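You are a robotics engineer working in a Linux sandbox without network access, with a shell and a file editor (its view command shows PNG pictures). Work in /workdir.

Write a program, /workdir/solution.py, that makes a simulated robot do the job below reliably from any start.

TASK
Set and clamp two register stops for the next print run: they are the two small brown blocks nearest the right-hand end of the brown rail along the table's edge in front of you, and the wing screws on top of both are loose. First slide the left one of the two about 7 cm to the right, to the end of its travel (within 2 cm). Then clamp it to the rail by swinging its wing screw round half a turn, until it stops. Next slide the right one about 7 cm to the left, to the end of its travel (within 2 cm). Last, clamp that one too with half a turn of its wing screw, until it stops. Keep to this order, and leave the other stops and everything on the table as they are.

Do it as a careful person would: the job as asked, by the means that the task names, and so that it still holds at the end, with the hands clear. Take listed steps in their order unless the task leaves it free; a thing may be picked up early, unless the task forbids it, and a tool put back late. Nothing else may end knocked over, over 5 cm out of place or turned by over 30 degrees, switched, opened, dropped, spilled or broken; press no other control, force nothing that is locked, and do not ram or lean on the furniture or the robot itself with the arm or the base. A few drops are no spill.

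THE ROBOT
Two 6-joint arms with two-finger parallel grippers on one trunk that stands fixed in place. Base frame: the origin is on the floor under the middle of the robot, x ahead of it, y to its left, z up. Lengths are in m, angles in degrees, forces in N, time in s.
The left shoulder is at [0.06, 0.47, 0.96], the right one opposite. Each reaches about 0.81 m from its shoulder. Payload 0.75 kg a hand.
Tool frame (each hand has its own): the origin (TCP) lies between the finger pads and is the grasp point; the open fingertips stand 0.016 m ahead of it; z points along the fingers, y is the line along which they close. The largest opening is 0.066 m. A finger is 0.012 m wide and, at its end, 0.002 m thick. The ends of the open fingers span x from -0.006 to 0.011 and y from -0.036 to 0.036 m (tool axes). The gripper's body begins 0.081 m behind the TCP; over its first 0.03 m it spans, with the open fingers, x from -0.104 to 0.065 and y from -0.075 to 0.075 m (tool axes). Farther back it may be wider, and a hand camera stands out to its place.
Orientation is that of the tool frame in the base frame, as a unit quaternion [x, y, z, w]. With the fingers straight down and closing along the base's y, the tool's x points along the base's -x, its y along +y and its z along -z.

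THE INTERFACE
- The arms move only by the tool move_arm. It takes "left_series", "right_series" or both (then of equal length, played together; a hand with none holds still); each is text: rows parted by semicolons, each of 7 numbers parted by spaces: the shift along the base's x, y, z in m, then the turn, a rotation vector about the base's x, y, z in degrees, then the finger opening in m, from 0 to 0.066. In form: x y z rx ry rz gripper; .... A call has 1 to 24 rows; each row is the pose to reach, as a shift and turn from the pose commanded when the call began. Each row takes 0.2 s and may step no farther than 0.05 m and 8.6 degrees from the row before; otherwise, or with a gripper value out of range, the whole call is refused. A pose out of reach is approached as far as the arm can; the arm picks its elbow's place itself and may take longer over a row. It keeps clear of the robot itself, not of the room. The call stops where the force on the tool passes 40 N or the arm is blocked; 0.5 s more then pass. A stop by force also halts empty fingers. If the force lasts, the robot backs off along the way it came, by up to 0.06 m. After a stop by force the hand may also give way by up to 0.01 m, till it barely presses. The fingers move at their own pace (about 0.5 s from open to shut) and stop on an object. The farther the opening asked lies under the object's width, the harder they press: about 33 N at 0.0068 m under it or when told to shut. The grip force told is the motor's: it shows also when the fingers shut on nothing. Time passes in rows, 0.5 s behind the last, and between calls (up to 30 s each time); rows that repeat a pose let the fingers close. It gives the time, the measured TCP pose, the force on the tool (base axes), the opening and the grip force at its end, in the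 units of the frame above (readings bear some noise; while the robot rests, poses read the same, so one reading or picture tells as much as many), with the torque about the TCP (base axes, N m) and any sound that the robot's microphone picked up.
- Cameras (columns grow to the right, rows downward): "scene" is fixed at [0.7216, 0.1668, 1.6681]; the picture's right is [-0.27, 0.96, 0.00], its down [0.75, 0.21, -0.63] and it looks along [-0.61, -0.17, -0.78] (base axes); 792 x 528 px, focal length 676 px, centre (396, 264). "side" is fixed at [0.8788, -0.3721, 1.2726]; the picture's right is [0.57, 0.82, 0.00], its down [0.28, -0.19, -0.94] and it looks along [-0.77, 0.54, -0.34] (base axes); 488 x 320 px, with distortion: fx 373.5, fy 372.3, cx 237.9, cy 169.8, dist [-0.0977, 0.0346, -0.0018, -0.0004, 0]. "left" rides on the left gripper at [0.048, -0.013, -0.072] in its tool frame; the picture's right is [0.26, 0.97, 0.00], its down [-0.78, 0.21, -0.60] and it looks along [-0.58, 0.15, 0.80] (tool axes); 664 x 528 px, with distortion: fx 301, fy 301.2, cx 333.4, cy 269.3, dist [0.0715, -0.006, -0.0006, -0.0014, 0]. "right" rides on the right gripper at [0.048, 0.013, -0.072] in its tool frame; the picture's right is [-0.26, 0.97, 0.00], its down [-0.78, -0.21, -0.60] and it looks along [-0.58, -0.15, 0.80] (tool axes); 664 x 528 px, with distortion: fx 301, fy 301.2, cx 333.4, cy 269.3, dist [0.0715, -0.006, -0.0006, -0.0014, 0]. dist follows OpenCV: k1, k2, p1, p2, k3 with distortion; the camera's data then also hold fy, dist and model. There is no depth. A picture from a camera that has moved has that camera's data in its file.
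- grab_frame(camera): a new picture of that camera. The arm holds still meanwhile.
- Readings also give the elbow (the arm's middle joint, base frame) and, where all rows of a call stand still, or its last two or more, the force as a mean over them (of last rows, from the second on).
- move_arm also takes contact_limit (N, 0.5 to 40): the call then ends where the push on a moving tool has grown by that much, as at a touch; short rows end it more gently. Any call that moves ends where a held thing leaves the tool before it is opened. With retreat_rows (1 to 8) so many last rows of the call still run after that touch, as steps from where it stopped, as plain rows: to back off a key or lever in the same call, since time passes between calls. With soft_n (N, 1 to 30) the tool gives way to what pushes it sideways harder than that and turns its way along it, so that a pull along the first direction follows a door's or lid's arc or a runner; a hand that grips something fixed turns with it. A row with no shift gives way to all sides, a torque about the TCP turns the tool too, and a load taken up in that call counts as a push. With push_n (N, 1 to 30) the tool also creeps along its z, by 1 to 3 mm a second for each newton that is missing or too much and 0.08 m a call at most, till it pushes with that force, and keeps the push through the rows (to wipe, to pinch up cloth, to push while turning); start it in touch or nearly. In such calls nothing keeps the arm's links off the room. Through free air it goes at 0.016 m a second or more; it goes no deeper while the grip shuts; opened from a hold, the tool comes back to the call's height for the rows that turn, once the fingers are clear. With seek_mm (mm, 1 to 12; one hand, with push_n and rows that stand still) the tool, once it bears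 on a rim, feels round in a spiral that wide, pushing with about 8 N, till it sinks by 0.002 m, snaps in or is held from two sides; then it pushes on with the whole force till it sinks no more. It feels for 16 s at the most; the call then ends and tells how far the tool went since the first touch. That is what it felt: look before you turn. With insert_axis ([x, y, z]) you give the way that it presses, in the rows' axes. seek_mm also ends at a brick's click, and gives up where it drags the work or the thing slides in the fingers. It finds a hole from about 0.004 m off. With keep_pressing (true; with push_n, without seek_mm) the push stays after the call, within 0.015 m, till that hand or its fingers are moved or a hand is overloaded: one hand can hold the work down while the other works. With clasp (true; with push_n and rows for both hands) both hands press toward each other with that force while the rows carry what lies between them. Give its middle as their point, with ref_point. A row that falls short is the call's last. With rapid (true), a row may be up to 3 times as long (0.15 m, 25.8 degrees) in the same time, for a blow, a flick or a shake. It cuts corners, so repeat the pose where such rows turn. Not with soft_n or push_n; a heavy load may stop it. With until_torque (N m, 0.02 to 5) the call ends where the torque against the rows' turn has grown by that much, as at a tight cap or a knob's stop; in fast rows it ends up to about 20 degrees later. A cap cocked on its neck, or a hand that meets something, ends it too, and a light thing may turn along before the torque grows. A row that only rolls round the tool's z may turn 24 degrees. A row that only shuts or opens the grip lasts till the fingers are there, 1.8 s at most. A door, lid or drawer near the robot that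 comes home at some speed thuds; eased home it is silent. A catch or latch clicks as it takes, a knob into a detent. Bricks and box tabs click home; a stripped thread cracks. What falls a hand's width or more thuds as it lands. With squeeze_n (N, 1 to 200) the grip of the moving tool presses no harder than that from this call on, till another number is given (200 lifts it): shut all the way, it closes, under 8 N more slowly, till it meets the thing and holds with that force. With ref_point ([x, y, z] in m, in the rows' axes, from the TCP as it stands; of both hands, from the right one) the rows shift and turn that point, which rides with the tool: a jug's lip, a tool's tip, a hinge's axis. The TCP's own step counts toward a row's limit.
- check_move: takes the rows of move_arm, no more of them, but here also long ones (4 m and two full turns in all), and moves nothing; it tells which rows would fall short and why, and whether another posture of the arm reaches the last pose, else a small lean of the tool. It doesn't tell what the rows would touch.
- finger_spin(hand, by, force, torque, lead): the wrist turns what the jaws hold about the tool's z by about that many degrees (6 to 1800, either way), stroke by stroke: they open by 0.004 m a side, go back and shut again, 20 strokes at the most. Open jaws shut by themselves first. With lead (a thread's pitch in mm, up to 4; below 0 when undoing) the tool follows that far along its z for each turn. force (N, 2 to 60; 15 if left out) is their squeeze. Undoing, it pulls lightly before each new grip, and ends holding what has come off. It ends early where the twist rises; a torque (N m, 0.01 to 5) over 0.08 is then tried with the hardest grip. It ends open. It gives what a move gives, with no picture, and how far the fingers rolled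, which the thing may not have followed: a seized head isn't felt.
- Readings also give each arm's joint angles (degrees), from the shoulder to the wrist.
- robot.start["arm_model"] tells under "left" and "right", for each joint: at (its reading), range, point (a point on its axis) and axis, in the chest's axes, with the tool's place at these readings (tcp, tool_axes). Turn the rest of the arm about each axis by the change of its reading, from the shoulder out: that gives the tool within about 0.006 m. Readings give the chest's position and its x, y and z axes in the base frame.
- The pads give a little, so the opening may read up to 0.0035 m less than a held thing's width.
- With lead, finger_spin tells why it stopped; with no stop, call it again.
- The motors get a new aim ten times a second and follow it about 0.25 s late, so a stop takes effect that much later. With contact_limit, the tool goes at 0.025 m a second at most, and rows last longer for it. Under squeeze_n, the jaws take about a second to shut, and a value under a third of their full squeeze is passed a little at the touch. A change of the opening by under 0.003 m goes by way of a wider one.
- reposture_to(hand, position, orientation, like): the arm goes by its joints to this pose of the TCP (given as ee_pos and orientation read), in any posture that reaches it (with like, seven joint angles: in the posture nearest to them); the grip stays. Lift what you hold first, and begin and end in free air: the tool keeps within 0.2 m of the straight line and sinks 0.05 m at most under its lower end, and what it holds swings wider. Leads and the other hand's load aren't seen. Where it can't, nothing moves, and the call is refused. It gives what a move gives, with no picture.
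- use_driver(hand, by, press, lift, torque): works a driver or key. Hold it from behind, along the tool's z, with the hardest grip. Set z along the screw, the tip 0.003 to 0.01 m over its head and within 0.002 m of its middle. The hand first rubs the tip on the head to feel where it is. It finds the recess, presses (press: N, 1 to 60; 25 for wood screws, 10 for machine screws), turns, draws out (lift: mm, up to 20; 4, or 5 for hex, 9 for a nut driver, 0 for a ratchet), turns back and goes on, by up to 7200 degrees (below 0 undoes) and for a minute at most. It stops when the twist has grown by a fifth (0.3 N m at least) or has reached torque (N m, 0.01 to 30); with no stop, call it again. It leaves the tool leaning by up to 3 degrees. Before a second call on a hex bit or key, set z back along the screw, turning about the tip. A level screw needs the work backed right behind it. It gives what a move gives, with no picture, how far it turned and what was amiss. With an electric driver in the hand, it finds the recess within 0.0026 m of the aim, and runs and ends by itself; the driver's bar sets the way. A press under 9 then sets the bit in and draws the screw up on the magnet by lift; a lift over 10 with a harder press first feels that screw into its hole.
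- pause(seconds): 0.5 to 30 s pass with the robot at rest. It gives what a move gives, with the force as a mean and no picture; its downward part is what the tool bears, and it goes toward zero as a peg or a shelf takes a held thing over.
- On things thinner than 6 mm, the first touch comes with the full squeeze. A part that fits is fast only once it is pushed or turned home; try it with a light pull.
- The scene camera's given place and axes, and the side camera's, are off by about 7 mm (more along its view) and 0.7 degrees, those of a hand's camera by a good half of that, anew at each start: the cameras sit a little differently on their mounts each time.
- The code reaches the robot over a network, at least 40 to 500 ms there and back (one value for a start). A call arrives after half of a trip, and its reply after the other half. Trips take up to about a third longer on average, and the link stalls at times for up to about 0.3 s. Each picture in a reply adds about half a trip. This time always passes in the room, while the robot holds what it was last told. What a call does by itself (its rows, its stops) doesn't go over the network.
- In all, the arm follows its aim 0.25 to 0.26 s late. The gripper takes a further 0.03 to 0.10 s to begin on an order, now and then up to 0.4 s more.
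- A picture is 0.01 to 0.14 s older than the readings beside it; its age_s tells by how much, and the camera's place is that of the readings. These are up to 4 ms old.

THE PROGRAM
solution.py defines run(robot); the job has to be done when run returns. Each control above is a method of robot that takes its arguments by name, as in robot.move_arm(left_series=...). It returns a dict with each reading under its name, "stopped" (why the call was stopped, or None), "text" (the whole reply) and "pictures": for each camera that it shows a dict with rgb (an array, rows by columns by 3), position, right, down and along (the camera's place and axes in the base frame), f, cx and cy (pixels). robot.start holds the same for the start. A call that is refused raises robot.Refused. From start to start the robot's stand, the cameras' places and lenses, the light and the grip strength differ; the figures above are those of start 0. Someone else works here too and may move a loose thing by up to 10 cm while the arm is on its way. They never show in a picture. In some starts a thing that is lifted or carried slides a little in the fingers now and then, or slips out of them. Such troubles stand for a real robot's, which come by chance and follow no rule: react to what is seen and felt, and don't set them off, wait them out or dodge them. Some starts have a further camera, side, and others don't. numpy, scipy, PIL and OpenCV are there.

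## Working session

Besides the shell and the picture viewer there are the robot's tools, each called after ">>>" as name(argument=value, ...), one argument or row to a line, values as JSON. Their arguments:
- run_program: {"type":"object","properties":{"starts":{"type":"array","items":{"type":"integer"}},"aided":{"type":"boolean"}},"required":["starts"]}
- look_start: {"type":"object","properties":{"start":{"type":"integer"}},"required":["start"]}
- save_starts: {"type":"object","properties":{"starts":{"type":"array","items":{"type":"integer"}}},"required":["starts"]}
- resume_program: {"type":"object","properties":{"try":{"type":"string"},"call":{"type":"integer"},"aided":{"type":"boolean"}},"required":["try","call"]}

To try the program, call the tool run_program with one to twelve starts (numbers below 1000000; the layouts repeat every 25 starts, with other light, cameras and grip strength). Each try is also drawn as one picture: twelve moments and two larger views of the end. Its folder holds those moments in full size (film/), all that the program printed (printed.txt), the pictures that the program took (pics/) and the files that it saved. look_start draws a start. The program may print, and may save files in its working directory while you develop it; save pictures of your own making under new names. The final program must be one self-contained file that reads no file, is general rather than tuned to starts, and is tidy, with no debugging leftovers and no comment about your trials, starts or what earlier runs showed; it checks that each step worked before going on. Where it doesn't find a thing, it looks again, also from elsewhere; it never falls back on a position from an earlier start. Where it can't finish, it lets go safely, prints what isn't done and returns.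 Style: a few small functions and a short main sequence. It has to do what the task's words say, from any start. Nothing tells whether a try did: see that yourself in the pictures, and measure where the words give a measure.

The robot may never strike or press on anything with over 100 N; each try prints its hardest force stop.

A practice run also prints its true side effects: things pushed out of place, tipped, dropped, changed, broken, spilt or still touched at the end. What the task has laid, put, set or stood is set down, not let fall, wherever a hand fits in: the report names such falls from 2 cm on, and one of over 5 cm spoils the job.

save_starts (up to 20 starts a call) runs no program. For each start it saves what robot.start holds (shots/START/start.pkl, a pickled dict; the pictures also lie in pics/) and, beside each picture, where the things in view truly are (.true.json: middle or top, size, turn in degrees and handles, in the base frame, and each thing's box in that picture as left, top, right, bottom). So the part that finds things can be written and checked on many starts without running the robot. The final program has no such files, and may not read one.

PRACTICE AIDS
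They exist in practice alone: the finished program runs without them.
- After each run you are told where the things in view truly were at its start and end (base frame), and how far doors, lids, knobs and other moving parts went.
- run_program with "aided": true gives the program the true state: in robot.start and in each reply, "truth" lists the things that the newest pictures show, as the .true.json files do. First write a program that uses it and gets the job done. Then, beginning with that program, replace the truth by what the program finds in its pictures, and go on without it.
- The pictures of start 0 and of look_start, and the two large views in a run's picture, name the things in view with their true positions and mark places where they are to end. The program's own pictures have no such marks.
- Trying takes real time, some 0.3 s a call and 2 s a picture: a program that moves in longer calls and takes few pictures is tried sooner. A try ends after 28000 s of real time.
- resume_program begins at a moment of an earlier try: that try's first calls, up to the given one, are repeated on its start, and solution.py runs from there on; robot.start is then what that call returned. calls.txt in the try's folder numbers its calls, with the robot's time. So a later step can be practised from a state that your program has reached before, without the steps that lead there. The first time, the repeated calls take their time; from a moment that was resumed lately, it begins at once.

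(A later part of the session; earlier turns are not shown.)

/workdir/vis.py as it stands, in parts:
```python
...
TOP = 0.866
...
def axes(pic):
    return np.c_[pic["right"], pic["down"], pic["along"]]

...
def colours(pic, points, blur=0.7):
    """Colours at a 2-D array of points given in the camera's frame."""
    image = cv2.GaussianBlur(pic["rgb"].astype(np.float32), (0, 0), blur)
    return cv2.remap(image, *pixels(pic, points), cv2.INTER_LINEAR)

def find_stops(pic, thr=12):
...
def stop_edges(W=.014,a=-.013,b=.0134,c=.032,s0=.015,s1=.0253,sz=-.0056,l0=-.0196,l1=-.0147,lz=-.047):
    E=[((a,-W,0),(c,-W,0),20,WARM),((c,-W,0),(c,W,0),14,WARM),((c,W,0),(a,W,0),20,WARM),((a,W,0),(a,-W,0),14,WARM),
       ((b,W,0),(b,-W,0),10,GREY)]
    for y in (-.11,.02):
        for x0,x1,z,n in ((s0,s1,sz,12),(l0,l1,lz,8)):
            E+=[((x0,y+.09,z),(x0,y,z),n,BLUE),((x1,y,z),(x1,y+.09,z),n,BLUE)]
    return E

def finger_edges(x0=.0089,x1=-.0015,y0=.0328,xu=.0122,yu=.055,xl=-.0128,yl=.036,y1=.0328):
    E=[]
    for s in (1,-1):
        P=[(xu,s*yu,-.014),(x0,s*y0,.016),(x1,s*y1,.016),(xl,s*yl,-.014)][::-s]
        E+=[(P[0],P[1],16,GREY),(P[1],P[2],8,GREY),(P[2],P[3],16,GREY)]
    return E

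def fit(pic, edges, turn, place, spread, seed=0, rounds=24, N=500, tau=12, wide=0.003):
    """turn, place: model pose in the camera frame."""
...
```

View /workdir/zoom.png

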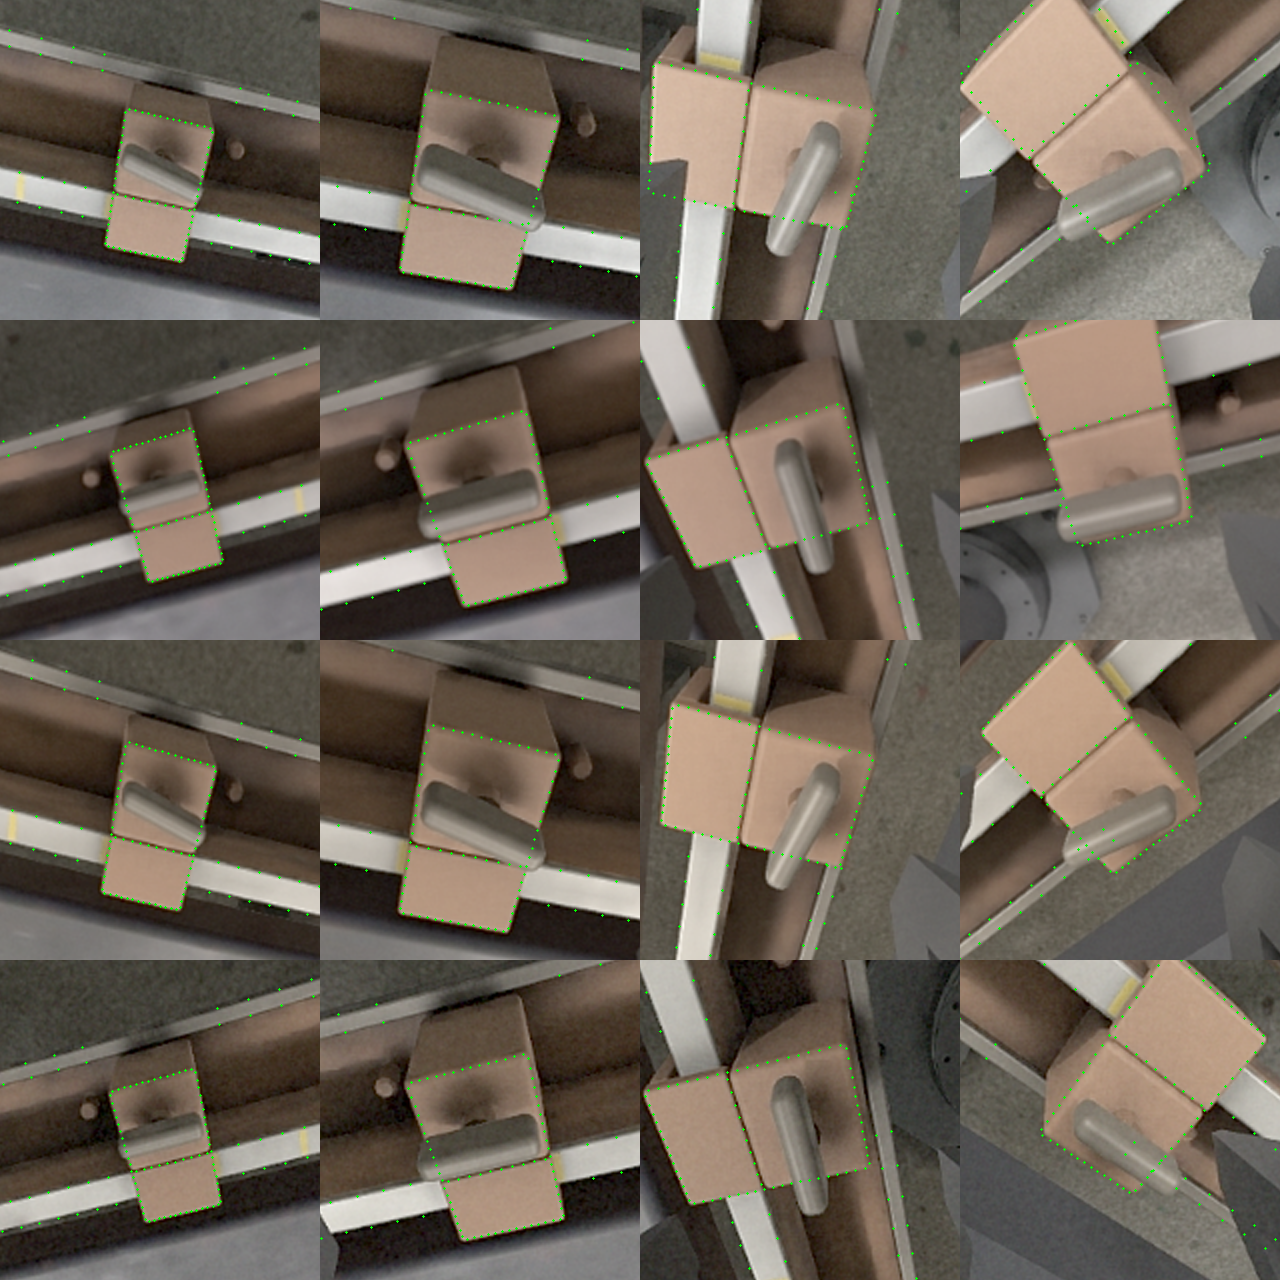

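```bash
cd /workdir && python - <<'E'
import json,pickle,numpy as np
for t in json.load(open('shots/5/pics/000_scene.true.json'))['things']:
    if 'third' in t['name'] or 'rail' in t['name'] or 'table' in t['name']: print(t)
L=pickle.load(open('runs/004_start0/log.pkl','rb'))
for h,tag,st,r in L: print(h,tag,np.round(st[h+'_ee_pos'],4),st[h+'_grip_width'],list(r['pictures']))
E
cat runs/004_start0/solution.py | sed -n 10,80p
```

```text
{'name': 'third near register stop', 'centre': [0.443, 0.07, 0.843], 'handles': [[0.438, 0.069, 0.854]], 'moves': 'slides', 'axis': [0.0, -1.0, 0.0], 'now': -0.03, 'shut_open': [-0.04, 0.04], 'box': [379, 402, 408, 440]}
{'name': 'third near wing screw', 'centre': [0.438, 0.07, 0.875], 'handles': [[0.438, 0.07, 0.877]], 'moves': 'turns', 'axis': [0.0, 0.0, 1.0], 'pivot': [0.438, 0.07, 0.85], 'now': 180.0, 'shut_open': [0.0, 180.0], 'box': [390, 401, 404, 415]}
left above [0.3371 0.3204 0.909 ] 0.066 ['left']
left down [0.3365 0.3205 0.8698] 0.066 ['left']
left shut [0.335  0.32   0.8681] 0.0286 ['left']
left slid [0.3388 0.2465 0.8639] 0.0298 ['left']
left above2 [0.3374 0.2507 0.9095] 0.0656 ['left']
left above3 [0.3391 0.2471 0.9135] 0.0298 ['left']
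left down2 [0.3384 0.2518 0.8838] 0.0298 ['left']
left shut2 [0.3368 0.2511 0.8836] 0.0075 ['left']
left turn5 [0.3359 0.2518 0.8839] 0.0075 ['left']
left turn10 [0.3374 0.2519 0.8836] 0.0082 ['left']
left turn12 [0.3365 0.2514 0.8835] 0.0117 ['left']
left done [0.3355 0.2523 0.9109] 0.0298 ['left']
right above [ 0.3388 -0.1802  0.9116] 0.066 ['right']
right down [ 0.3358 -0.1803  0.8678] 0.066 ['right']
right shut [ 0.3349 -0.1805  0.8672] 0.0287 ['right']
right slid [ 0.3394 -0.1059  0.8601] 0.0296 ['right']
right above2 [ 0.3381 -0.1092  0.9097] 0.066 ['right']
right above3 [ 0.3406 -0.1076  0.9148] 0.0299 ['right']
right down2 [ 0.3368 -0.1122  0.8838] 0.0299 ['right']
right shut2 [ 0.3374 -0.1119  0.8836] 0.0075 ['right']
right turn5 [ 0.3402 -0.1128  0.8838] 0.0075 ['right']
right turn10 [ 0.3378 -0.1144  0.8836] 0.008 ['right']
right turn12 [ 0.3361 -0.1128  0.884 ] 0.0121 ['right']
right done [ 0.3365 -0.112   0.9068] 0.0298 ['right']
    return ';'.join(' '.join('%.5f'%v for v in r) for r in rows)
def run(robot):
    st=robot.start
    T={t['name']:t for t in st['truth']}
    for hand,nm,sg in [('left','third',-1),('right','fourth',1)]:
        w=np.array(T[nm+' near wing screw']['centre'])
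        def show(tag):
            tr={t['name']:t for t in st.get('truth',[])}
            print(hand,tag,'t',st['time'],st[hand+'_ee_pos'],((R.from_quat(st[hand+'_orientation'])*DOWN.inv()).as_rotvec(degrees=True)).round(1),'F',st[hand+'_ft_force'],'T',st[hand+'_torque'],'g',st[hand+'_grip_width'],st[hand+'_gripper_force'],st['stopped'],[tr[k]['now'] for k in tr if nm+' near' in k], [l for l in st['text'].split('\n') if 'sound' in l or 'hear' in l])
        def mv(sh,tn,grip,tag='',step=0.03,hold=1,**kw):
            nonlocal st
            st=robot.move_arm(**{hand+'_series':series(sh,tn,grip,step,hold)},**kw)
            show(tag)
        def look(tag):
            r=robot.grab_frame(camera=hand)
            LOG.append((hand,tag,st,r))
            print('   truth',[(t['name'],t['now']) for t in r['truth'] if 'now' in t])
        def go(p,yaw,grip=0.066,n=2):
            for it in range(n):
                sh=np.array(p)-st[hand+'_ee_pos']
                tn=((R.from_euler('z',yaw,degrees=True)*DOWN)*R.from_quat(st[hand+'_orientation']).inv()).as_rotvec(degrees=True)
                mv(sh,tn,grip,'go %s'%p)
        go(w+[0,0,0.06],0)
        go(w+[0,0,0.035],0)
        look('above')
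        go(w+[-0.002,0,-0.005],0)
        look('down')
        mv([0,0,0],[0,0,0],0,'shut',hold=5,squeeze_n=8)
        look('shut')
        for k in range(10):
            mv([0,sg*0.01,0],[0,0,0],0,'slide')
        look('slid')
        mv([0,-sg*0.012,0],[0,0,0],0,'relax')
        mv([0,0,0],[0,0,0],0.066,'open',squeeze_n=200)
        w=w+[0,sg*0.07,0]
        go(w+[0,0,0.035],0)
        look('above2')
        yaw=90-(10 if hand=='left' else -3)
        go(w+[0,0,0.035],yaw,0.03)
        look('above3')
        go(w+[0,0,0.01],yaw,0.03,3)
        look('down2')
        mv([0,0,0],[0,0,0],0,'shut',hold=3)
        look('shut2')
        for k in range(13):
            mv([0,0,0],[0,0,-16],0,'turn')
            if k in(5,10,12): look('turn%d'%k)
        mv([0,0,0],[0,0,15],0,'relax')
        mv([0,0,0],[0,0,0],0.03,'open')
        mv([0,0,0.04],[0,0,0],0.03,'up')
        look('done')
        go(w+[0,0,0.15],0)
    pickle.dump(LOG,open('log.pkl','wb'))
```

```bash
cd /workdir && cat > t13.py <<'E'
import pickle,json,glob,time,sys
from vis import *
np.set_printoptions(precision=1,suppress=True,linewidth=200)
F={n:(p,T,P) for n,p,T,P in pickle.load(open('fingers.pkl','rb'))}
OUT=[]
for s in (2,5,7,8,11,17,18,23):
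    L=pickle.load(open(f'runs/005_start{s}/log.pkl','rb'))
    for hand in('left','right'):
        p,T,P=F[f'start{s}{hand}']
        T,P,sc=fit(p,finger_edges(),T,P,(0.4,0.004))
        for h,tag,st,r in L:
            if h!=hand or tag not in('high','above','above90','above-90'): continue
            pic=r['pictures'][h]; C=R.from_matrix(axes(pic)).inv()
            ee=np.array(st[h+'_ee_pos'])
            if tag!='high':
                Rt=errw*R.from_quat(st[h+'_orientation'])
                Pt=rel+ee-ee0
                T0=T*Rt.inv(); P0=P-T0.apply(Pt)
            else:
                c=[c for c in find_stops(pic,5) if np.hypot(c[1]-ee[0],c[2]-ee[1])<0.05]
                T0,P0=C,C.apply(np.r_[c[0][1:],TOP]-pic['position'])
            T1,P1,m=fit(pic,stop_edges(),T0,P0,(3,0.006))
            Rt=T1.inv()*T; Pt=T1.inv().apply(P-P1)
            errw=Rt*R.from_quat(st[h+'_orientation']).inv(); rel=Pt; ee0=ee
            OUT.append(dict(s=s,hand=hand,tag=tag,pic=pic,T=T1,P=P1,st=st,tool=(T,P),m=m))
pickle.dump(OUT,open('fits.pkl','wb'))
E
python t13.py; cat > t14.py <<'E'
import pickle
from vis import *
O=pickle.load(open('fits.pkl','rb'))
rows=[]
for s,hand in[(2,'left'),(2,'right'),(8,'left'),(8,'right')]:
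    V=[o for o in O if o['s']==s and o['hand']==hand and o['tag']!='high']
    ims=[]
    for z in (0.006,0.009,0.012,0.015,0.018,0.021,0.024,0.027):
        x,y=np.meshgrid(np.arange(.02,-.02,-.0002),np.arange(.02,-.02,-.0002),indexing='ij')
        X=np.dstack([x,y,x*0+z])
        C=[colours(o['pic'],X@o['T'].as_matrix().T+o['P']) for o in V]
        C=[np.clip((c[...,0]-c[...,2])/c.sum(2)*1000,0,255) for c in C]
        im=np.dstack(C).astype(np.uint8); im[100,::4]=255; im[::4,100]=255
        ims.append(im)
    rows.append(np.hstack(ims))
cv2.imwrite('zoom.png',np.vstack(rows))
E
python t14.py
```

```text
(no output)
```

View /workdir/zoom.png

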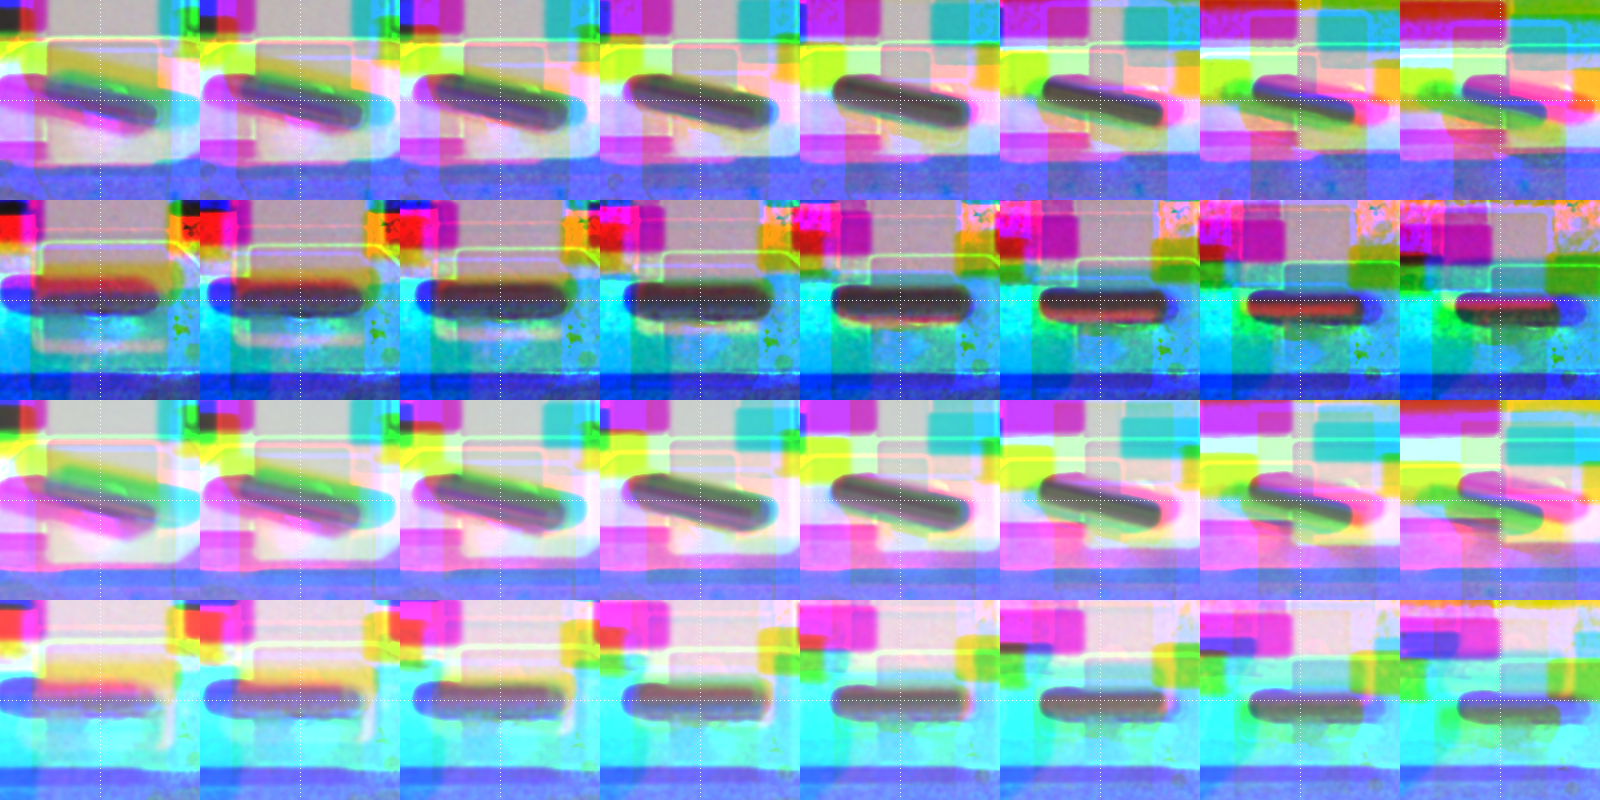

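```bash
cd /workdir && cat > t15.py <<'E'
import pickle
from vis import *
O=pickle.load(open('fits.pkl','rb'))
def wing(pic,T,P,gap=0.0012):
    ang=np.arange(-90,90,0.5)
    d=np.c_[-np.sin(np.radians(ang)),np.cos(np.radians(ang)),ang*0]
    s=np.linspace(-.0115,.0115,24)
    pts=d[:,None]*s[None,:,None]+[0,0,.017]
    X=pts@T.as_matrix().T+P
    side=np.cross((d@T.as_matrix().T)[:,None],X);side/=np.linalg.norm(side,axis=2,keepdims=True)
    def c(o):
        k=colours(pic,X+side*o); return (k[...,0]-k[...,2])/(k.sum(2)+10)
    inner=np.maximum(c(.002),c(-.002))
    sc=(np.minimum(c(.005)-inner,.1)+np.minimum(c(-.005)-inner,.1)).mean(1)/2
    sc2=((c(.005)+c(-.005))/2-(c(.002)+c(-.002)+c(0))/3).mean(1)
    far=np.abs((ang-ang[sc2.argmax()]+90)%180-90)>25
    return ang[sc.argmax()],ang[sc2.argmax()],sc2.max(),sc2[far].max()
import itertools
for k,g in itertools.groupby(O,key=lambda o:(o['s'],o['hand'])):
    print(k,' | '.join('%5.1f %5.1f %.3f %.3f'%wing(o['pic'],o['T'],o['P']) for o in g))
E
python t15.py; grep left runs/005_start8/printed.txt | cut -c1-200; python - <<'E'
import pickle,numpy as np
s=pickle.load(open('/workdir/shots/8/start.pkl','rb'))
for j in s['arm_model']['left']['joints'] if 'joints' in s['arm_model']['left'] else [s['arm_model']['left']]: print(j)
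E
```

```text
(2, 'left') -14.0 -18.0 0.086 0.036 | -10.5  -9.5 0.077 0.043 | -10.5  -9.5 0.112 0.032 | -13.0 -13.0 0.120 0.026
(2, 'right')  -0.5  -3.0 0.085 0.043 |  -2.0  -5.0 0.083 0.041 |   0.0  -0.5 0.111 0.021 |   0.5   0.5 0.074 0.013
(5, 'left') -14.0 -16.0 0.083 0.033 |  -8.5  -9.0 0.073 0.042 | -14.0 -11.5 0.112 0.024 |  -7.5  -9.0 0.069 0.029
(5, 'right')  -1.5  -0.5 0.089 0.036 |  -1.5   0.0 0.090 0.032 |   0.0  -1.0 0.119 0.018 |   5.0   5.0 0.041 0.022
(7, 'left') -13.0 -18.0 0.085 0.038 | -12.0 -12.5 0.078 0.037 | -11.5 -12.5 0.115 0.022 | -12.5 -12.0 0.123 0.030
(7, 'right')  -1.0  -3.0 0.087 0.039 |  -1.5   0.5 0.112 0.034 |  -0.5   0.0 0.127 0.020 |   4.0   5.0 0.113 0.041
(8, 'left') -13.5 -17.0 0.085 0.034 | -11.5  -2.0 0.078 0.062 | -13.5 -14.0 0.115 0.017 | -12.5 -12.5 0.121 0.026
(8, 'right')  -0.5  -1.0 0.084 0.037 |   0.5   0.0 0.099 0.033 |   0.0   1.5 0.128 0.022 |  13.5  18.5 0.021 0.019
(11, 'left') -14.5 -16.5 0.093 0.034 | -11.5  -8.0 0.079 0.046 | -13.0 -13.5 0.111 0.026 |  -9.0 -10.0 0.080 0.026
(11, 'right')   1.0   1.0 0.078 0.035 |   7.5   9.5 0.063 0.047 |  -0.5  -1.0 0.120 0.022 |  -2.0  -1.5 0.091 0.026
(17, 'left') -13.5 -18.0 0.088 0.034 | -12.0  -9.0 0.080 0.047 | -13.5 -14.0 0.111 0.021 |  -5.0  -7.5 0.052 0.026
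(17, 'right')  -2.0  -1.0 0.083 0.037 |   5.5   2.0 0.071 0.034 |  -0.5  -1.0 0.111 0.020 |   0.5   1.0 0.107 0.031
(18, 'left') -14.5 -16.0 0.084 0.032 | -13.0 -13.0 0.076 0.037 | -13.0 -14.5 0.113 0.023 | -10.0 -11.0 0.091 0.031
(18, 'right')  -0.5  -2.0 0.083 0.037 |   0.0  -0.5 0.108 0.032 |  -0.5  -1.0 0.116 0.023 |   6.0   8.5 0.034 0.022
(23, 'left') -14.0 -17.5 0.089 0.039 | -13.0 -13.5 0.078 0.039 | -10.5 -12.0 0.097 0.032 | -15.5 -13.5 0.059 0.027
(23, 'right')  -1.5  -2.0 0.083 0.036 |   1.5   1.5 0.079 0.033 |  -0.5  -1.5 0.112 0.021 |   3.0   3.0 0.109 0.035
left go [0.438 0.07  0.995] [0.4387, 0.0709, 0.9907] [ 0.5  0.  -0.1] [46.6, 46.8, 0.0, 30.1, -0.3, 103.5, 46.4] None
left go [0.438 0.07  0.92 ] [0.436, 0.0728, 0.8977] [1.9 1.5 0. ] [46.7, 45.9, 0.0, 49.5, -0.3, 87.0, 46.6] None
left go [0.438 0.07  0.92 ] [0.4381, 0.0696, 0.9167] [0.2 0.2 0. ] [46.7, 44.3, 0.0, 48.9, 0.0, 87.2, 46.6] None
left go [0.438 0.07  0.92 ] [0.4382, 0.0682, 0.946] [ 0.5 -4.1 90.2] [48.1, 45.1, 0.0, 41.9, -3.5, 93.7, 138.0] None
left go [0.438 0.07  0.92 ] [0.436, 0.0696, 0.9086] [ 1.8 -0.3 89.7] [46.8, 45.4, 0.0, 48.4, -0.1, 87.8, 136.5] None
{'stopped': None, 'text': 'left hand would fall short: row 1, 2, 3 (row 1: the arm is stretched; short by 0.017 m and 0.0 degrees; no clear posture reaches the last pose from here; it does with the to
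left go [0.438 0.07  0.92 ] [0.4401, 0.0706, 0.9304] [  0.3   3.4 -89.3] [46.5, 47.9, 0.0, 39.6, -0.2, 95.7, -42.9] None
left go [0.438 0.07  0.92 ] [0.4371, 0.0717, 0.899] [  0.1   2.7 -90.3] [46.6, 46.3, 0.0, 48.6, -0.2, 87.5, -43.7] None
left go [0.408 0.17  1.075] [0.4116, 0.1628, 1.0826] [ 4.  -0.3 -0.3] [42.5, 26.3, 0.0, 48.4, -3.3, 107.8, 41.1] None
{'at': [0.15, -20.14, 0.0, 94.2, -0.12, 106.15, 0.05], 'range': [[-175.0, 175.0], [-104.0, 70.0], [0.0, 0.0], [2.0, 178.0], [-175.0, 175.0], [-105.0, 126.0], [-175.0, 175.0]], 'point': [[0.06, 0.47, -0.0481], [0.06, 0.47, 0.0], [0.06, 0.47, 0.0], [0.0126, 0.4701, 0.3022], [0.205, 0.4696, 0.3571], [0.3011, 0.4694, 0.3845], [0.3007, 0.4696, 0.2798]], 'axis': [[0.0, 0.0, -1.0], [0.0026, 1.0, 0.0], [0.0, 0.0, 0.0], [0.0026, 1.0, 0.0], [-0.9616, 0.0025, -0.2745], [0.002, 1.0, 0.0021], [0.0038, -0.0021, 1.0]], 'slides': [False, False, False, False, False, False, False], 'tcp': [0.3004, 0.4698, 0.1848], 'tool_axes': [[-1.0, 0.0002, 0.003], [0.0003, 1.0, 0.0021], [-0.003, 0.0021, -1.0]]}
```

```bash
cd /workdir && for s in 5 2 11; do echo == $s; grep -v "^{" runs/005_start$s/printed.txt | cut -c1-200; done; head -12 runs/005_start8/calls.txt | cut -c1-250
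```

```text
== 5
right go [np.float64(0.40800000000000003), -0.55, 1.15] [0.4074, -0.5495, 1.1515] [ 0.3  0.  -0.1] [-13.0, 2.3, 0.0, 69.4, 0.2, 108.3, -12.9] None
right go [ 0.438 -0.43   0.995] [0.4381, -0.4312, 0.9985] [ 0.  -0.7  0.2] [5.9, 4.5, 0.0, 96.2, 0.0, 78.6, 5.7] None
right go [ 0.438 -0.43   0.92 ] [0.4378, -0.4292, 0.9207] [-0.2  0.1  0.1] [6.2, 9.4, 0.0, 105.3, -0.2, 65.4, 6.2] None
right go [ 0.438 -0.43   0.92 ] [0.4374, -0.429, 0.9186] [-0.1  0.   0.1] [6.2, 9.5, 0.0, 105.8, -0.1, 64.8, 6.1] None
right go [ 0.438 -0.43   0.92 ] [0.4359, -0.4313, 0.917] [ 0.9  0.8 89.5] [5.8, 9.9, 0.0, 105.4, 0.2, 65.7, -83.9] None
right go [ 0.438 -0.43   0.92 ] [0.4376, -0.4307, 0.917] [ 0.5  0.5 90.2] [6.0, 10.0, 0.0, 105.4, 0.0, 65.2, -84.2] None
right go [ 0.438 -0.43   0.92 ] [0.4374, -0.4288, 0.9212] [  -2.     1.1 -179.6] [5.8, 10.0, 0.0, 104.5, 0.9, 66.6, -174.9] None
right go [ 0.438 -0.43   0.92 ] [0.4371, -0.4282, 0.9213] [  -2.     0.7 -179.4] [6.0, 10.0, 0.0, 104.5, 0.7, 66.7, -174.9] None
right go [ 0.408 -0.53   1.075] [0.4372, -0.4277, 0.9216] [  -2.     0.4 -179.1] [6.2, 10.0, 0.0, 104.4, 0.5, 66.8, -175.0] None
left go [0.438 0.07  0.995] [0.437, 0.0712, 0.9936] [ 0.3 -0.1  0.1] [46.7, 46.1, 0.0, 30.7, -0.3, 103.4, 46.8] None
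left go [0.438 0.07  0.92 ] [0.4369, 0.0709, 0.9055] [1.5 0.9 0.1] [46.8, 45.4, 0.0, 48.9, -0.4, 87.4, 46.9] None
left go [0.438 0.07  0.92 ] [0.4373, 0.0701, 0.9116] [ 0.7  0.6 -0.5] [46.7, 44.8, 0.0, 48.9, 0.0, 87.2, 46.3] None
left go [0.438 0.07  0.92 ] [0.4393, 0.0696, 0.9415] [ 0.6 -3.8 90.1] [47.8, 45.0, 0.0, 43.0, -3.4, 92.8, 137.7] None
left go [0.438 0.07  0.92 ] [0.4375, 0.0688, 0.9169] [ 0.8 -0.6 90.2] [46.9, 44.8, 0.0, 47.9, -0.4, 88.0, 137.0] None
left go [0.438 0.07  0.92 ] [0.4379, 0.0707, 0.9149] [  0.9  -1.3 128.4] [46.8, 44.8, 0.0, 48.3, -0.6, 87.9, 175.2] None
left go [0.438 0.07  0.92 ] [0.438, 0.0707, 0.9149] [  0.9  -1.3 128.4] [46.8, 44.8, 0.0, 48.2, -0.6, 87.9, 175.2] None
left go [0.408 0.17  1.075] [0.4138, 0.1659, 1.0656] [2.1 3.9 0.6] [40.2, 26.8, 0.0, 50.9, 1.1, 106.6, 41.0] None
== 2
right go [np.float64(0.358), -0.55, 1.15] [0.356, -0.5523, 1.1537] [ 0.9  0.1 -0.2] [-16.0, -7.2, 0.0, 80.1, 0.9, 107.5, -15.6] None
right go [ 0.388 -0.23   0.995] [0.3858, -0.2309, 0.9952] [-0.3  0.3  0. ] [36.3, 9.9, 0.0, 89.8, 0.0, 80.8, 36.2] None
right go [ 0.388 -0.23   0.92 ] [0.3906, -0.2287, 0.9245] [ 0.2 -0.7  0. ] [36.3, 13.8, 0.0, 98.3, -0.2, 67.2, 36.3] None
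right go [ 0.388 -0.23   0.92 ] [0.3882, -0.2299, 0.9189] [ 0.  -0.3  0. ] [36.3, 13.9, 0.0, 99.3, -0.2, 66.6, 36.3] None
right go [ 0.388 -0.23   0.92 ] [0.3859, -0.2304, 0.9157] [ 0.3  0.9 89.8] [36.3, 14.5, 0.0, 99.1, 0.1, 67.3, -53.7] None
right go [ 0.388 -0.23   0.92 ] [0.3868, -0.2301, 0.9163] [ 0.3  0.8 90.4] [36.2, 14.5, 0.0, 99.0, 0.1, 67.3, -54.3] None
right go [ 0.388 -0.23   0.92 ] [0.3886, -0.2301, 0.9226] [  -2.2    0.  -149.6] [35.9, 14.8, 0.0, 97.3, 0.6, 69.5, -174.8] None
right go [ 0.388 -0.23   0.92 ] [0.3885, -0.2299, 0.9227] [  -2.2   -0.3 -149. ] [36.0, 14.8, 0.0, 97.2, 0.4, 69.5, -175.2] None
right go [ 0.358 -0.33   1.075] [0.3877, -0.2288, 0.923] [  -2.2   -0.6 -148.5] [36.3, 14.8, 0.0, 97.1, 0.2, 69.7, -175.3] None
left go [0.388 0.27  0.995] [0.3876, 0.2706, 1.0025] [-0.7 -0.5  0. ] [31.1, 5.0, 0.0, 94.9, 0.5, 79.5, 31.0] None
left go [0.388 0.27  0.92 ] [0.3882, 0.2709, 0.9211] [-0.2 -0.2  0.1] [31.2, 9.9, 0.0, 104.6, 0.2, 65.3, 31.1] None
left go [0.388 0.27  0.92 ] [0.3878, 0.2708, 0.9197] [-0.2  0.   0.1] [31.2, 10.1, 0.0, 104.7, 0.2, 65.2, 31.2] None
left go [0.388 0.27  0.92 ] [0.3863, 0.2705, 0.9156] [ 0.8  0.4 89.8] [31.3, 10.7, 0.0, 104.7, 0.3, 65.3, 121.0] None
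left go [0.388 0.27  0.92 ] [0.386, 0.2708, 0.9157] [ 0.9  0.1 89.8] [31.5, 10.7, 0.0, 104.7, 0.0, 65.5, 121.3] None
left go [0.388 0.27  0.92 ] [0.3889, 0.2696, 0.9237] [ -0.5   2.3 -89.7] [31.4, 11.3, 0.0, 102.1, -0.1, 68.7, -58.3] None
left go [0.388 0.27  0.92 ] [0.3903, 0.2689, 0.916] [ -0.1   0.8 -90.1] [31.4, 11.3, 0.0, 103.7, 0.0, 65.7, -58.7] None
left go [0.358 0.37  1.075] [0.3587, 0.3659, 1.0687] [ 2.1  1.4 -0.6] [20.1, -6.8, 0.0, 96.3, -1.4, 92.7, 19.4] None
== 11
right go [np.float64(0.208), -0.55, 1.15] [0.2062, -0.5509, 1.1559] [ 1.1 -0.2 -0.2] [-30.2, -32.4, 0.0, 100.8, 1.1, 112.0, -29.6] None
right go [ 0.238 -0.23   0.995] [0.2363, -0.2344, 0.9937] [-0.7  0.3  0.1] [53.2, -10.1, 0.0, 114.1, 0.0, 76.9, 53.1] None
right go [ 0.238 -0.23   0.92 ] [0.2409, -0.2268, 0.9248] [ 0.3 -0.6  0. ] [53.5, -4.6, 0.0, 122.3, -0.2, 61.7, 53.5] None
right go [ 0.238 -0.23   0.92 ] [0.2377, -0.2294, 0.9198] [ 0.  -0.2  0. ] [53.6, -4.6, 0.0, 123.3, -0.1, 61.2, 53.6] None
right go [ 0.238 -0.23   0.92 ] [0.2373, -0.2316, 0.9178] [-0.1  0.8 89.8] [53.4, -4.2, 0.0, 123.3, 0.0, 61.6, -36.6] None
right go [ 0.238 -0.23   0.92 ] [0.2372, -0.2316, 0.9178] [-0.1  0.8 90.3] [53.4, -4.2, 0.0, 123.3, 0.0, 61.6, -36.9] None
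right go [ 0.238 -0.23   0.92 ] [0.2357, -0.2293, 0.9203] [  -2.    -1.  -131.3] [53.7, -3.6, 0.0, 122.1, 0.2, 63.2, -175.1] None
right go [ 0.238 -0.23   0.92 ] [0.2353, -0.2285, 0.9205] [  -1.4   -1.6 -130.2] [54.4, -3.6, 0.0, 122.1, -0.6, 63.1, -175.1] None
right go [ 0.208 -0.33   1.075] [0.2345, -0.228, 0.9204] [  -1.4   -1.9 -129.9] [54.6, -3.6, 0.0, 122.1, -0.7, 63.2, -175.1] None
left go [0.238 0.27  0.995] [0.2371, 0.2697, 0.996] [ 0.3  0.2 -0.1] [48.6, -15.6, 0.0, 118.9, 0.0, 77.2, 48.5] None
left go [0.238 0.27  0.92 ] [0.2374, 0.2711, 0.9269] [-1.1 -1.  -0.1] [48.2, -12.1, 0.0, 129.7, 0.2, 60.8, 48.0] None
left go [0.238 0.27  0.92 ] [0.2369, 0.2715, 0.9175] [0.2 0.2 0.2] [48.2, -10.0, 0.0, 129.7, 0.1, 60.6, 48.4] None
left go [0.238 0.27  0.92 ] [0.2375, 0.2726, 0.9181] [ 0.6 -0.5 89.7] [48.4, -10.0, 0.0, 129.5, -0.5, 61.0, 138.3] None
left go [0.238 0.27  0.92 ] [0.2376, 0.2712, 0.919] [ 0.5 -0.5 90.2] [48.5, -10.0, 0.0, 129.3, -0.5, 61.1, 138.8] None
left go [0.238 0.27  0.92 ] [0.2386, 0.2703, 0.9197] [  0.4  -0.  126.5] [48.1, -9.9, 0.0, 129.1, 0.1, 61.1, 174.6] None
left go [0.238 0.27  0.92 ] [0.2395, 0.271, 0.9198] [  0.4  -0.  126.8] [47.9, -9.9, 0.0, 129.1, 0.1, 61.1, 174.6] None
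left go [0.208 0.37  1.075] [0.2109, 0.3658, 1.072] [0.8 2.2 1. ] [33.9, -31.8, 0.0, 117.0, 0.6, 97.1, 35.0] None
1 1.6 s move_arm
2 1.7 s grab_frame
3 4.0 s move_arm
4 4.0 s grab_frame
5 5.5 s move_arm
6 6.5 s move_arm
7 6.6 s grab_frame
8 9.8 s move_arm
9 10.8 s move_arm
10 10.9 s grab_frame
11 14.0 s move_arm
12 14.8 s move_arm
```

```bash
cd /workdir && cat > solution.py <<'E'
import numpy as np, pickle
from scipy.spatial.transform import Rotation as R
np.set_printoptions(precision=1,suppress=True,linewidth=200)
DOWN=R.from_quat([0,1,0,0])
def run(robot):
    st=robot.start; hand='left'
    cp=np.array(st['left_ee_pos']); cr=R.from_quat(st['left_orientation'])
    def show(tag):
        print(tag,'t%.1f'%st['time'],(np.array(st['left_ee_pos'])-cp)*1000,(R.from_quat(st['left_orientation'])*cr.inv()).as_rotvec(degrees=True),st['left_joint angles'][3:6],np.array(st['left_ft_force']),st['stopped'] or '')
    def go(p,yaw,lean=0,step=0.03,hold=1,dstep=8):
        nonlocal st,cp,cr
        p=np.array(p);d=np.array([.06,.47,0])-p;d[2]=0;d/=np.linalg.norm(d)
        r=R.from_rotvec(np.cross([0,0,1],d)*lean,degrees=True)*R.from_euler('z',yaw,degrees=True)*DOWN
        sh=p-cp;tn=(r*cr.inv()).as_rotvec(degrees=True)
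        n=max(1,int(np.ceil(max(np.linalg.norm(sh)/step,np.linalg.norm(tn)/dstep))))
        rows=[np.r_[sh*k/n,tn*k/n,.066] for k in list(range(1,n+1))+[n]*hold]
        st=robot.move_arm(left_series=';'.join(' '.join('%.5f'%v for v in x) for x in rows))
        cp,cr=p,r
        show('go %s %d %d'%(p*1000,yaw,lean))
    def pause(t):
        nonlocal st
        st=robot.pause(seconds=t);show('   pause')
    go([.438,.07,.995],0);pause(1)
    go([.438,.07,.92],0);pause(.5);pause(1);pause(3)
    go([.438,.07,.92],90);pause(1)
    go([.438,.07,.92],0);pause(1)
    go([.438,.07,.995],0,step=.005);pause(1)
    go([.438,.07,.92],0,step=.005);pause(1)
    go([.438,.07,.93],0,step=.005)
    go([.438,.07,.92],0,step=.005)
    go([.438,.07,.96],0,10,step=.005,dstep=2)
    go([.438,.0,.96],0,12,step=.005,dstep=2);pause(1)
    go([.438,.0,.92],0,12,step=.005,dstep=2);pause(1)
    go([.438,.0,.92],90,12);pause(1)
    go([.438,.0,.91],90,12,step=.005)
    go([.438,.0,.905],90,12,step=.005)
    go([.438,.0,.915],90,12,step=.005)
    go([.438,.0,.92],0,12);pause(1)
    go([.438,.0,.96],0,20,step=.005,dstep=2)
    go([.438,.0,.92],0,20,step=.005,dstep=2);pause(1)
    go([.438,.0,.92],90,20);pause(1)
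E
```

```text
(no output)
```

>>> run_program(
  starts=[8],
  aided=true,
)

```text
start 8: the program ran to its end; ended at 73 s after 33 calls; force stops 0; side effects: none; picture: runs/006_start8/film.png
truly, at the start (base frame, m): third near register stop middle [0.443, 0.07, 0.843], slid to -0.03 (shut -0.04, open 0.04); third near wing screw middle [0.438, 0.07, 0.875], turned to 180.0 degrees (shut 0.0, open 180.0); fourth near register stop middle [0.443, -0.43, 0.843], slid to 0.03 (shut -0.04, open 0.04); fourth near wing screw middle [0.438, -0.43, 0.875], turned to 180.0 degrees (shut 0.0, open 180.0); second near wing screw middle [0.438, 0.497, 0.875], turned to 0.0 degrees (shut 0.0, open 180.0); second near register stop middle [0.443, 0.497, 0.843], slid to 0.0 (shut -0.04, open 0.04); wide squeegee middle [0.53, 0.596, 0.895], turned -91.0 degrees; front panel of the fourth station middle [0.698, -0.413, 0.85], its own corners [[0.656, -0.269, 0.85], [0.656, -0.558, 0.85], [0.766, -0.558, 0.85], [0.766, -0.269, 0.85]], 100% lying open
truly, at the end (base frame, m): third near register stop middle [0.443, 0.07, 0.843], slid to -0.03 (shut -0.04, open 0.04); third near wing screw middle [0.438, 0.07, 0.875], turned to 180.0 degrees (shut 0.0, open 180.0); fourth near register stop middle [0.443, -0.43, 0.843], slid to 0.03 (shut -0.04, open 0.04); fourth near wing screw middle [0.438, -0.43, 0.875], turned to 180.0 degrees (shut 0.0, open 180.0); front panel of the third station middle [0.684, 0.044, 0.85], its own corners [[0.637, 0.194, 0.85], [0.645, -0.105, 0.85], [0.753, -0.104, 0.85], [0.753, 0.193, 0.85]], 100% lying open; middle panel of the third station middle [0.844, 0.039, 0.85], its own corners [[0.802, 0.188, 0.85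], [0.799, -0.106, 0.85], [0.91, -0.108, 0.85], [0.916, 0.186, 0.85]], 100% lying open; front panel of the fourth station middle [0.698, -0.413, 0.85], its own corners [[0.656, -0.269, 0.85], [0.656, -0.558, 0.85], [0.766, -0.558, 0.85], [0.766, -0.269, 0.85]], 100% lying open
truly, parts that move: third near register stop slides from -40 (shut) to 40 (open) mm: -30 at the start, -30 to -30 on the way, -30 at the end; third near wing screw turns from 0 (shut) to 180 (open) degrees: 180 at the start, 180 to 180 on the way, 180 at the end; fourth near register stop slides from -40 (shut) to 40 (open) mm: 30 at the start, 30 to 30 on the way, 30 at the end; fourth near wing screw turns from 0 (shut) to 180 (open) degrees: 180 at the start, 180 to 180 on the way, 180 at the end; second near wing screw turns from 0 (shut) to 180 (open) degrees: 0 at the start, 0 to 0 on the way, 0 at the end; second near register stop slides from -40 (shut) to 40 (open) mm: 0 at the start, 0 to 0 on the way, 0 at the end
3  3.8 -5.1] 
go [438.  70. 920.] 0 0 t21.2 [ -2.2   2.5 -23.6] [2.4 1.1 0.1] [49.6, -0.7, 86.9] [ 13.3 -13.9  -1.7] 
   pause t22.8 [ -2.3   2.4 -23.3] [2.3 1.1 0.1] [49.6, -0.7, 86.9] [ 12.2 -12.2  -1.9] 
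go [438.  70. 995.] 0 0 t26.6 [-0.2  0.7 -4.1] [ 0.7 -0.2  0.2] [30.8, -0.7, 103.2] [-20.2  22.5 -10.1] 
   pause t28.2 [-0.2  0.6 -4. ] [ 0.7 -0.2  0.1] [30.8, -0.7, 103.2] [-17.7  20.1  -7.7] 
go [438.  70. 920.] 0 0 t32.1 [ -2.6   2.3 -24.6] [ 2.4  1.3 -0.2] [49.6, -0.7, 87.0] [ 21.7 -21.8   0.1] 
   pause t33.6 [ -2.6   2.4 -24.3] [ 2.4  1.3 -0.2] [49.6, -0.7, 86.9] [ 18.8 -21.1   0.1] 
go [438.  70. 930.] 0 0 t35.0 [ -3.    2.7 -27.6] [ 2.6  1.4 -0.1] [48.5, -0.7, 88.4] [-0.4  0.6 -8.4] 
go [438.  70. 920.] 0 0 t36.4 [ -2.6   2.2 -22.7] [ 2.3  1.1 -0.1] [49.5, -0.7, 87.1] [ 20.2 -20.9   1.7] 
go [438.  70. 960.] 0 10 t38.8 [ -1.4   0.9 -24.9] [ 2.3  1.6 -0.2] [60.0, -0.5, 76.6] [ 19.2 -20.6   1.7] 
go [438.   0. 960.] 0 12 t42.6 [-0.1  2.  -5.4] [0.8 0.1 0.3] [33.9, -0.5, 86.0] [-19.9  24.7  -7.1] 
   pause t44.2 [-0.1  1.8 -5.3] [ 0.8 -0.   0.3] [33.8, -0.5, 86.0] [-17.9  23.1  -5.6] 
go [438.   0. 920.] 0 12 t46.6 [ -1.6   3.1 -22.7] [2.  1.  0.3] [43.8, -0.5, 77.1] [ 16.6 -20.6   2.1] 
   pause t48.2 [ -1.7   3.  -22.6] [2.  1.  0.3] [43.9, -0.5, 77.1] [ 15.6 -18.9   2.2] 
go [438.   0. 920.] 90 12 t51.4 [-2.4  1.6 -8.6] [ 1.8  0.9 -0.2] [41.5, -0.4, 79.4] [-15.3  19.2  -3.5] 
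   pause t53.0 [-2.3  1.5 -8.4] [ 1.9  0.9 -0. ] [41.4, -0.4, 79.4] [-13.5  17.7  -4.5] 
go [438.   0. 910.] 90 12 t54.4 [-1.8  1.2 -6.6] [ 1.9  0.9 -0. ] [42.8, -0.4, 77.9] [ 6.5 -7.9  5.3] 
go [438.   0. 905.] 90 12 t55.6 [-2.2  1.5 -6.9] [ 1.9  0.9 -0.2] [43.7, -0.4, 76.9] [ 7.4 -8.2  4.6] 
go [438.   0. 915.] 90 12 t57.0 [ -2.5   2.  -12.1] [ 2.1  1.  -0.2] [42.8, -0.4, 78.1] [-10.1  11.5  -3.2] 
go [438.   0. 920.] 0 12 t60.2 [ -2.4   2.4 -22.6] [2.1 1.  0.1] [43.8, -0.5, 77.1] [ 13.6 -18.8   1.1] 
   pause t61.8 [ -2.5   2.4 -22.4] [2.  1.  0.1] [43.9, -0.5, 77.1] [ 12.1 -16.4   0.8] 
go [438.   0. 960.] 0 20 t64.2 [ -1.    1.5 -29. ] [ 2.6  1.4 -0. ] [52.9, -0.6, 68.5] [ 17.3 -21.7   0.7] 
go [438.   0. 920.] 0 20 t66.6 [ -2.5   2.5 -19.3] [2.  0.8 0.1] [59.1, -0.7, 61.5] [ 12.5 -14.6   0.8] 
   pause t68.2 [ -2.5   2.5 -19.2] [2.  0.8 0.1] [59.1, -0.7, 61.5] [  9.5 -10.6  -0.6] 
go [438.   0. 920.] 90 20 t71.4 [ -3.    2.8 -13.3] [2.2 1.2 0.1] [57.9, -0.6, 63.2] [-9.5 11.6 -4.5] 
   pause t73.0 [ -2.9   2.7 -12.9] [2.2 1.2 0.1] [57.9, -0.6, 63.2] [-7.7  9.5 -3.1]
```

```bash
cd /workdir && head -12 runs/006_start8/printed.txt
```

```text
go [438.  70. 995.] 0 0 t3.9 [ 0.5  0.9 -4.4] [0.7 0.1 0. ] [29.4, -0.4, 104.0] [-19.8  21.3  -8.2] 
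   pause t5.5 [ 0.8  0.4 -4.2] [0.7 0.  0. ] [28.9, -0.4, 104.2] [-17.6  21.   -7.3] 
go [438.  70. 920.] 0 0 t6.9 [ -2.5   1.9 -25.5] [2.3 1.5 0.1] [49.2, -0.5, 87.1] [ 21.9 -22.4   0.1] 
   pause t8.0 [ -2.6   1.9 -25.4] [2.3 1.5 0.1] [49.3, -0.5, 87.1] [ 21.1 -20.8   0.3] 
   pause t9.6 [ -2.7   1.9 -25.1] [2.3 1.5 0.1] [49.4, -0.5, 87.1] [ 19.5 -19.3  -0.2] 
   pause t13.2 [ -2.9   1.7 -24.6] [2.3 1.4 0.1] [49.5, -0.5, 87.0] [ 15.7 -15.8  -0.4] 
go [438.  70. 920.] 90 0 t16.4 [ -3.4   1.8 -18.5] [ 2.3  1.6 -0.3] [48.5, -0.3, 88.1] [-5.3  5.5 -5.7] 
   pause t18.0 [ -3.2   1.7 -18. ] [ 2.3  1.6 -0.2] [48.5, -0.3, 88.1] [-4.3  3.8 -5.1] 
go [438.  70. 920.] 0 0 t21.2 [ -2.2   2.5 -23.6] [2.4 1.1 0.1] [49.6, -0.7, 86.9] [ 13.3 -13.9  -1.7] 
   pause t22.8 [ -2.3   2.4 -23.3] [2.3 1.1 0.1] [49.6, -0.7, 86.9] [ 12.2 -12.2  -1.9] 
go [438.  70. 995.] 0 0 t26.6 [-0.2  0.7 -4.1] [ 0.7 -0.2  0.2] [30.8, -0.7, 103.2] [-20.2  22.5 -10.1] 
   pause t28.2 [-0.2  0.6 -4. ] [ 0.7 -0.2  0.1] [30.8, -0.7, 103.2] [-17.7  20.1  -7.7] 
```

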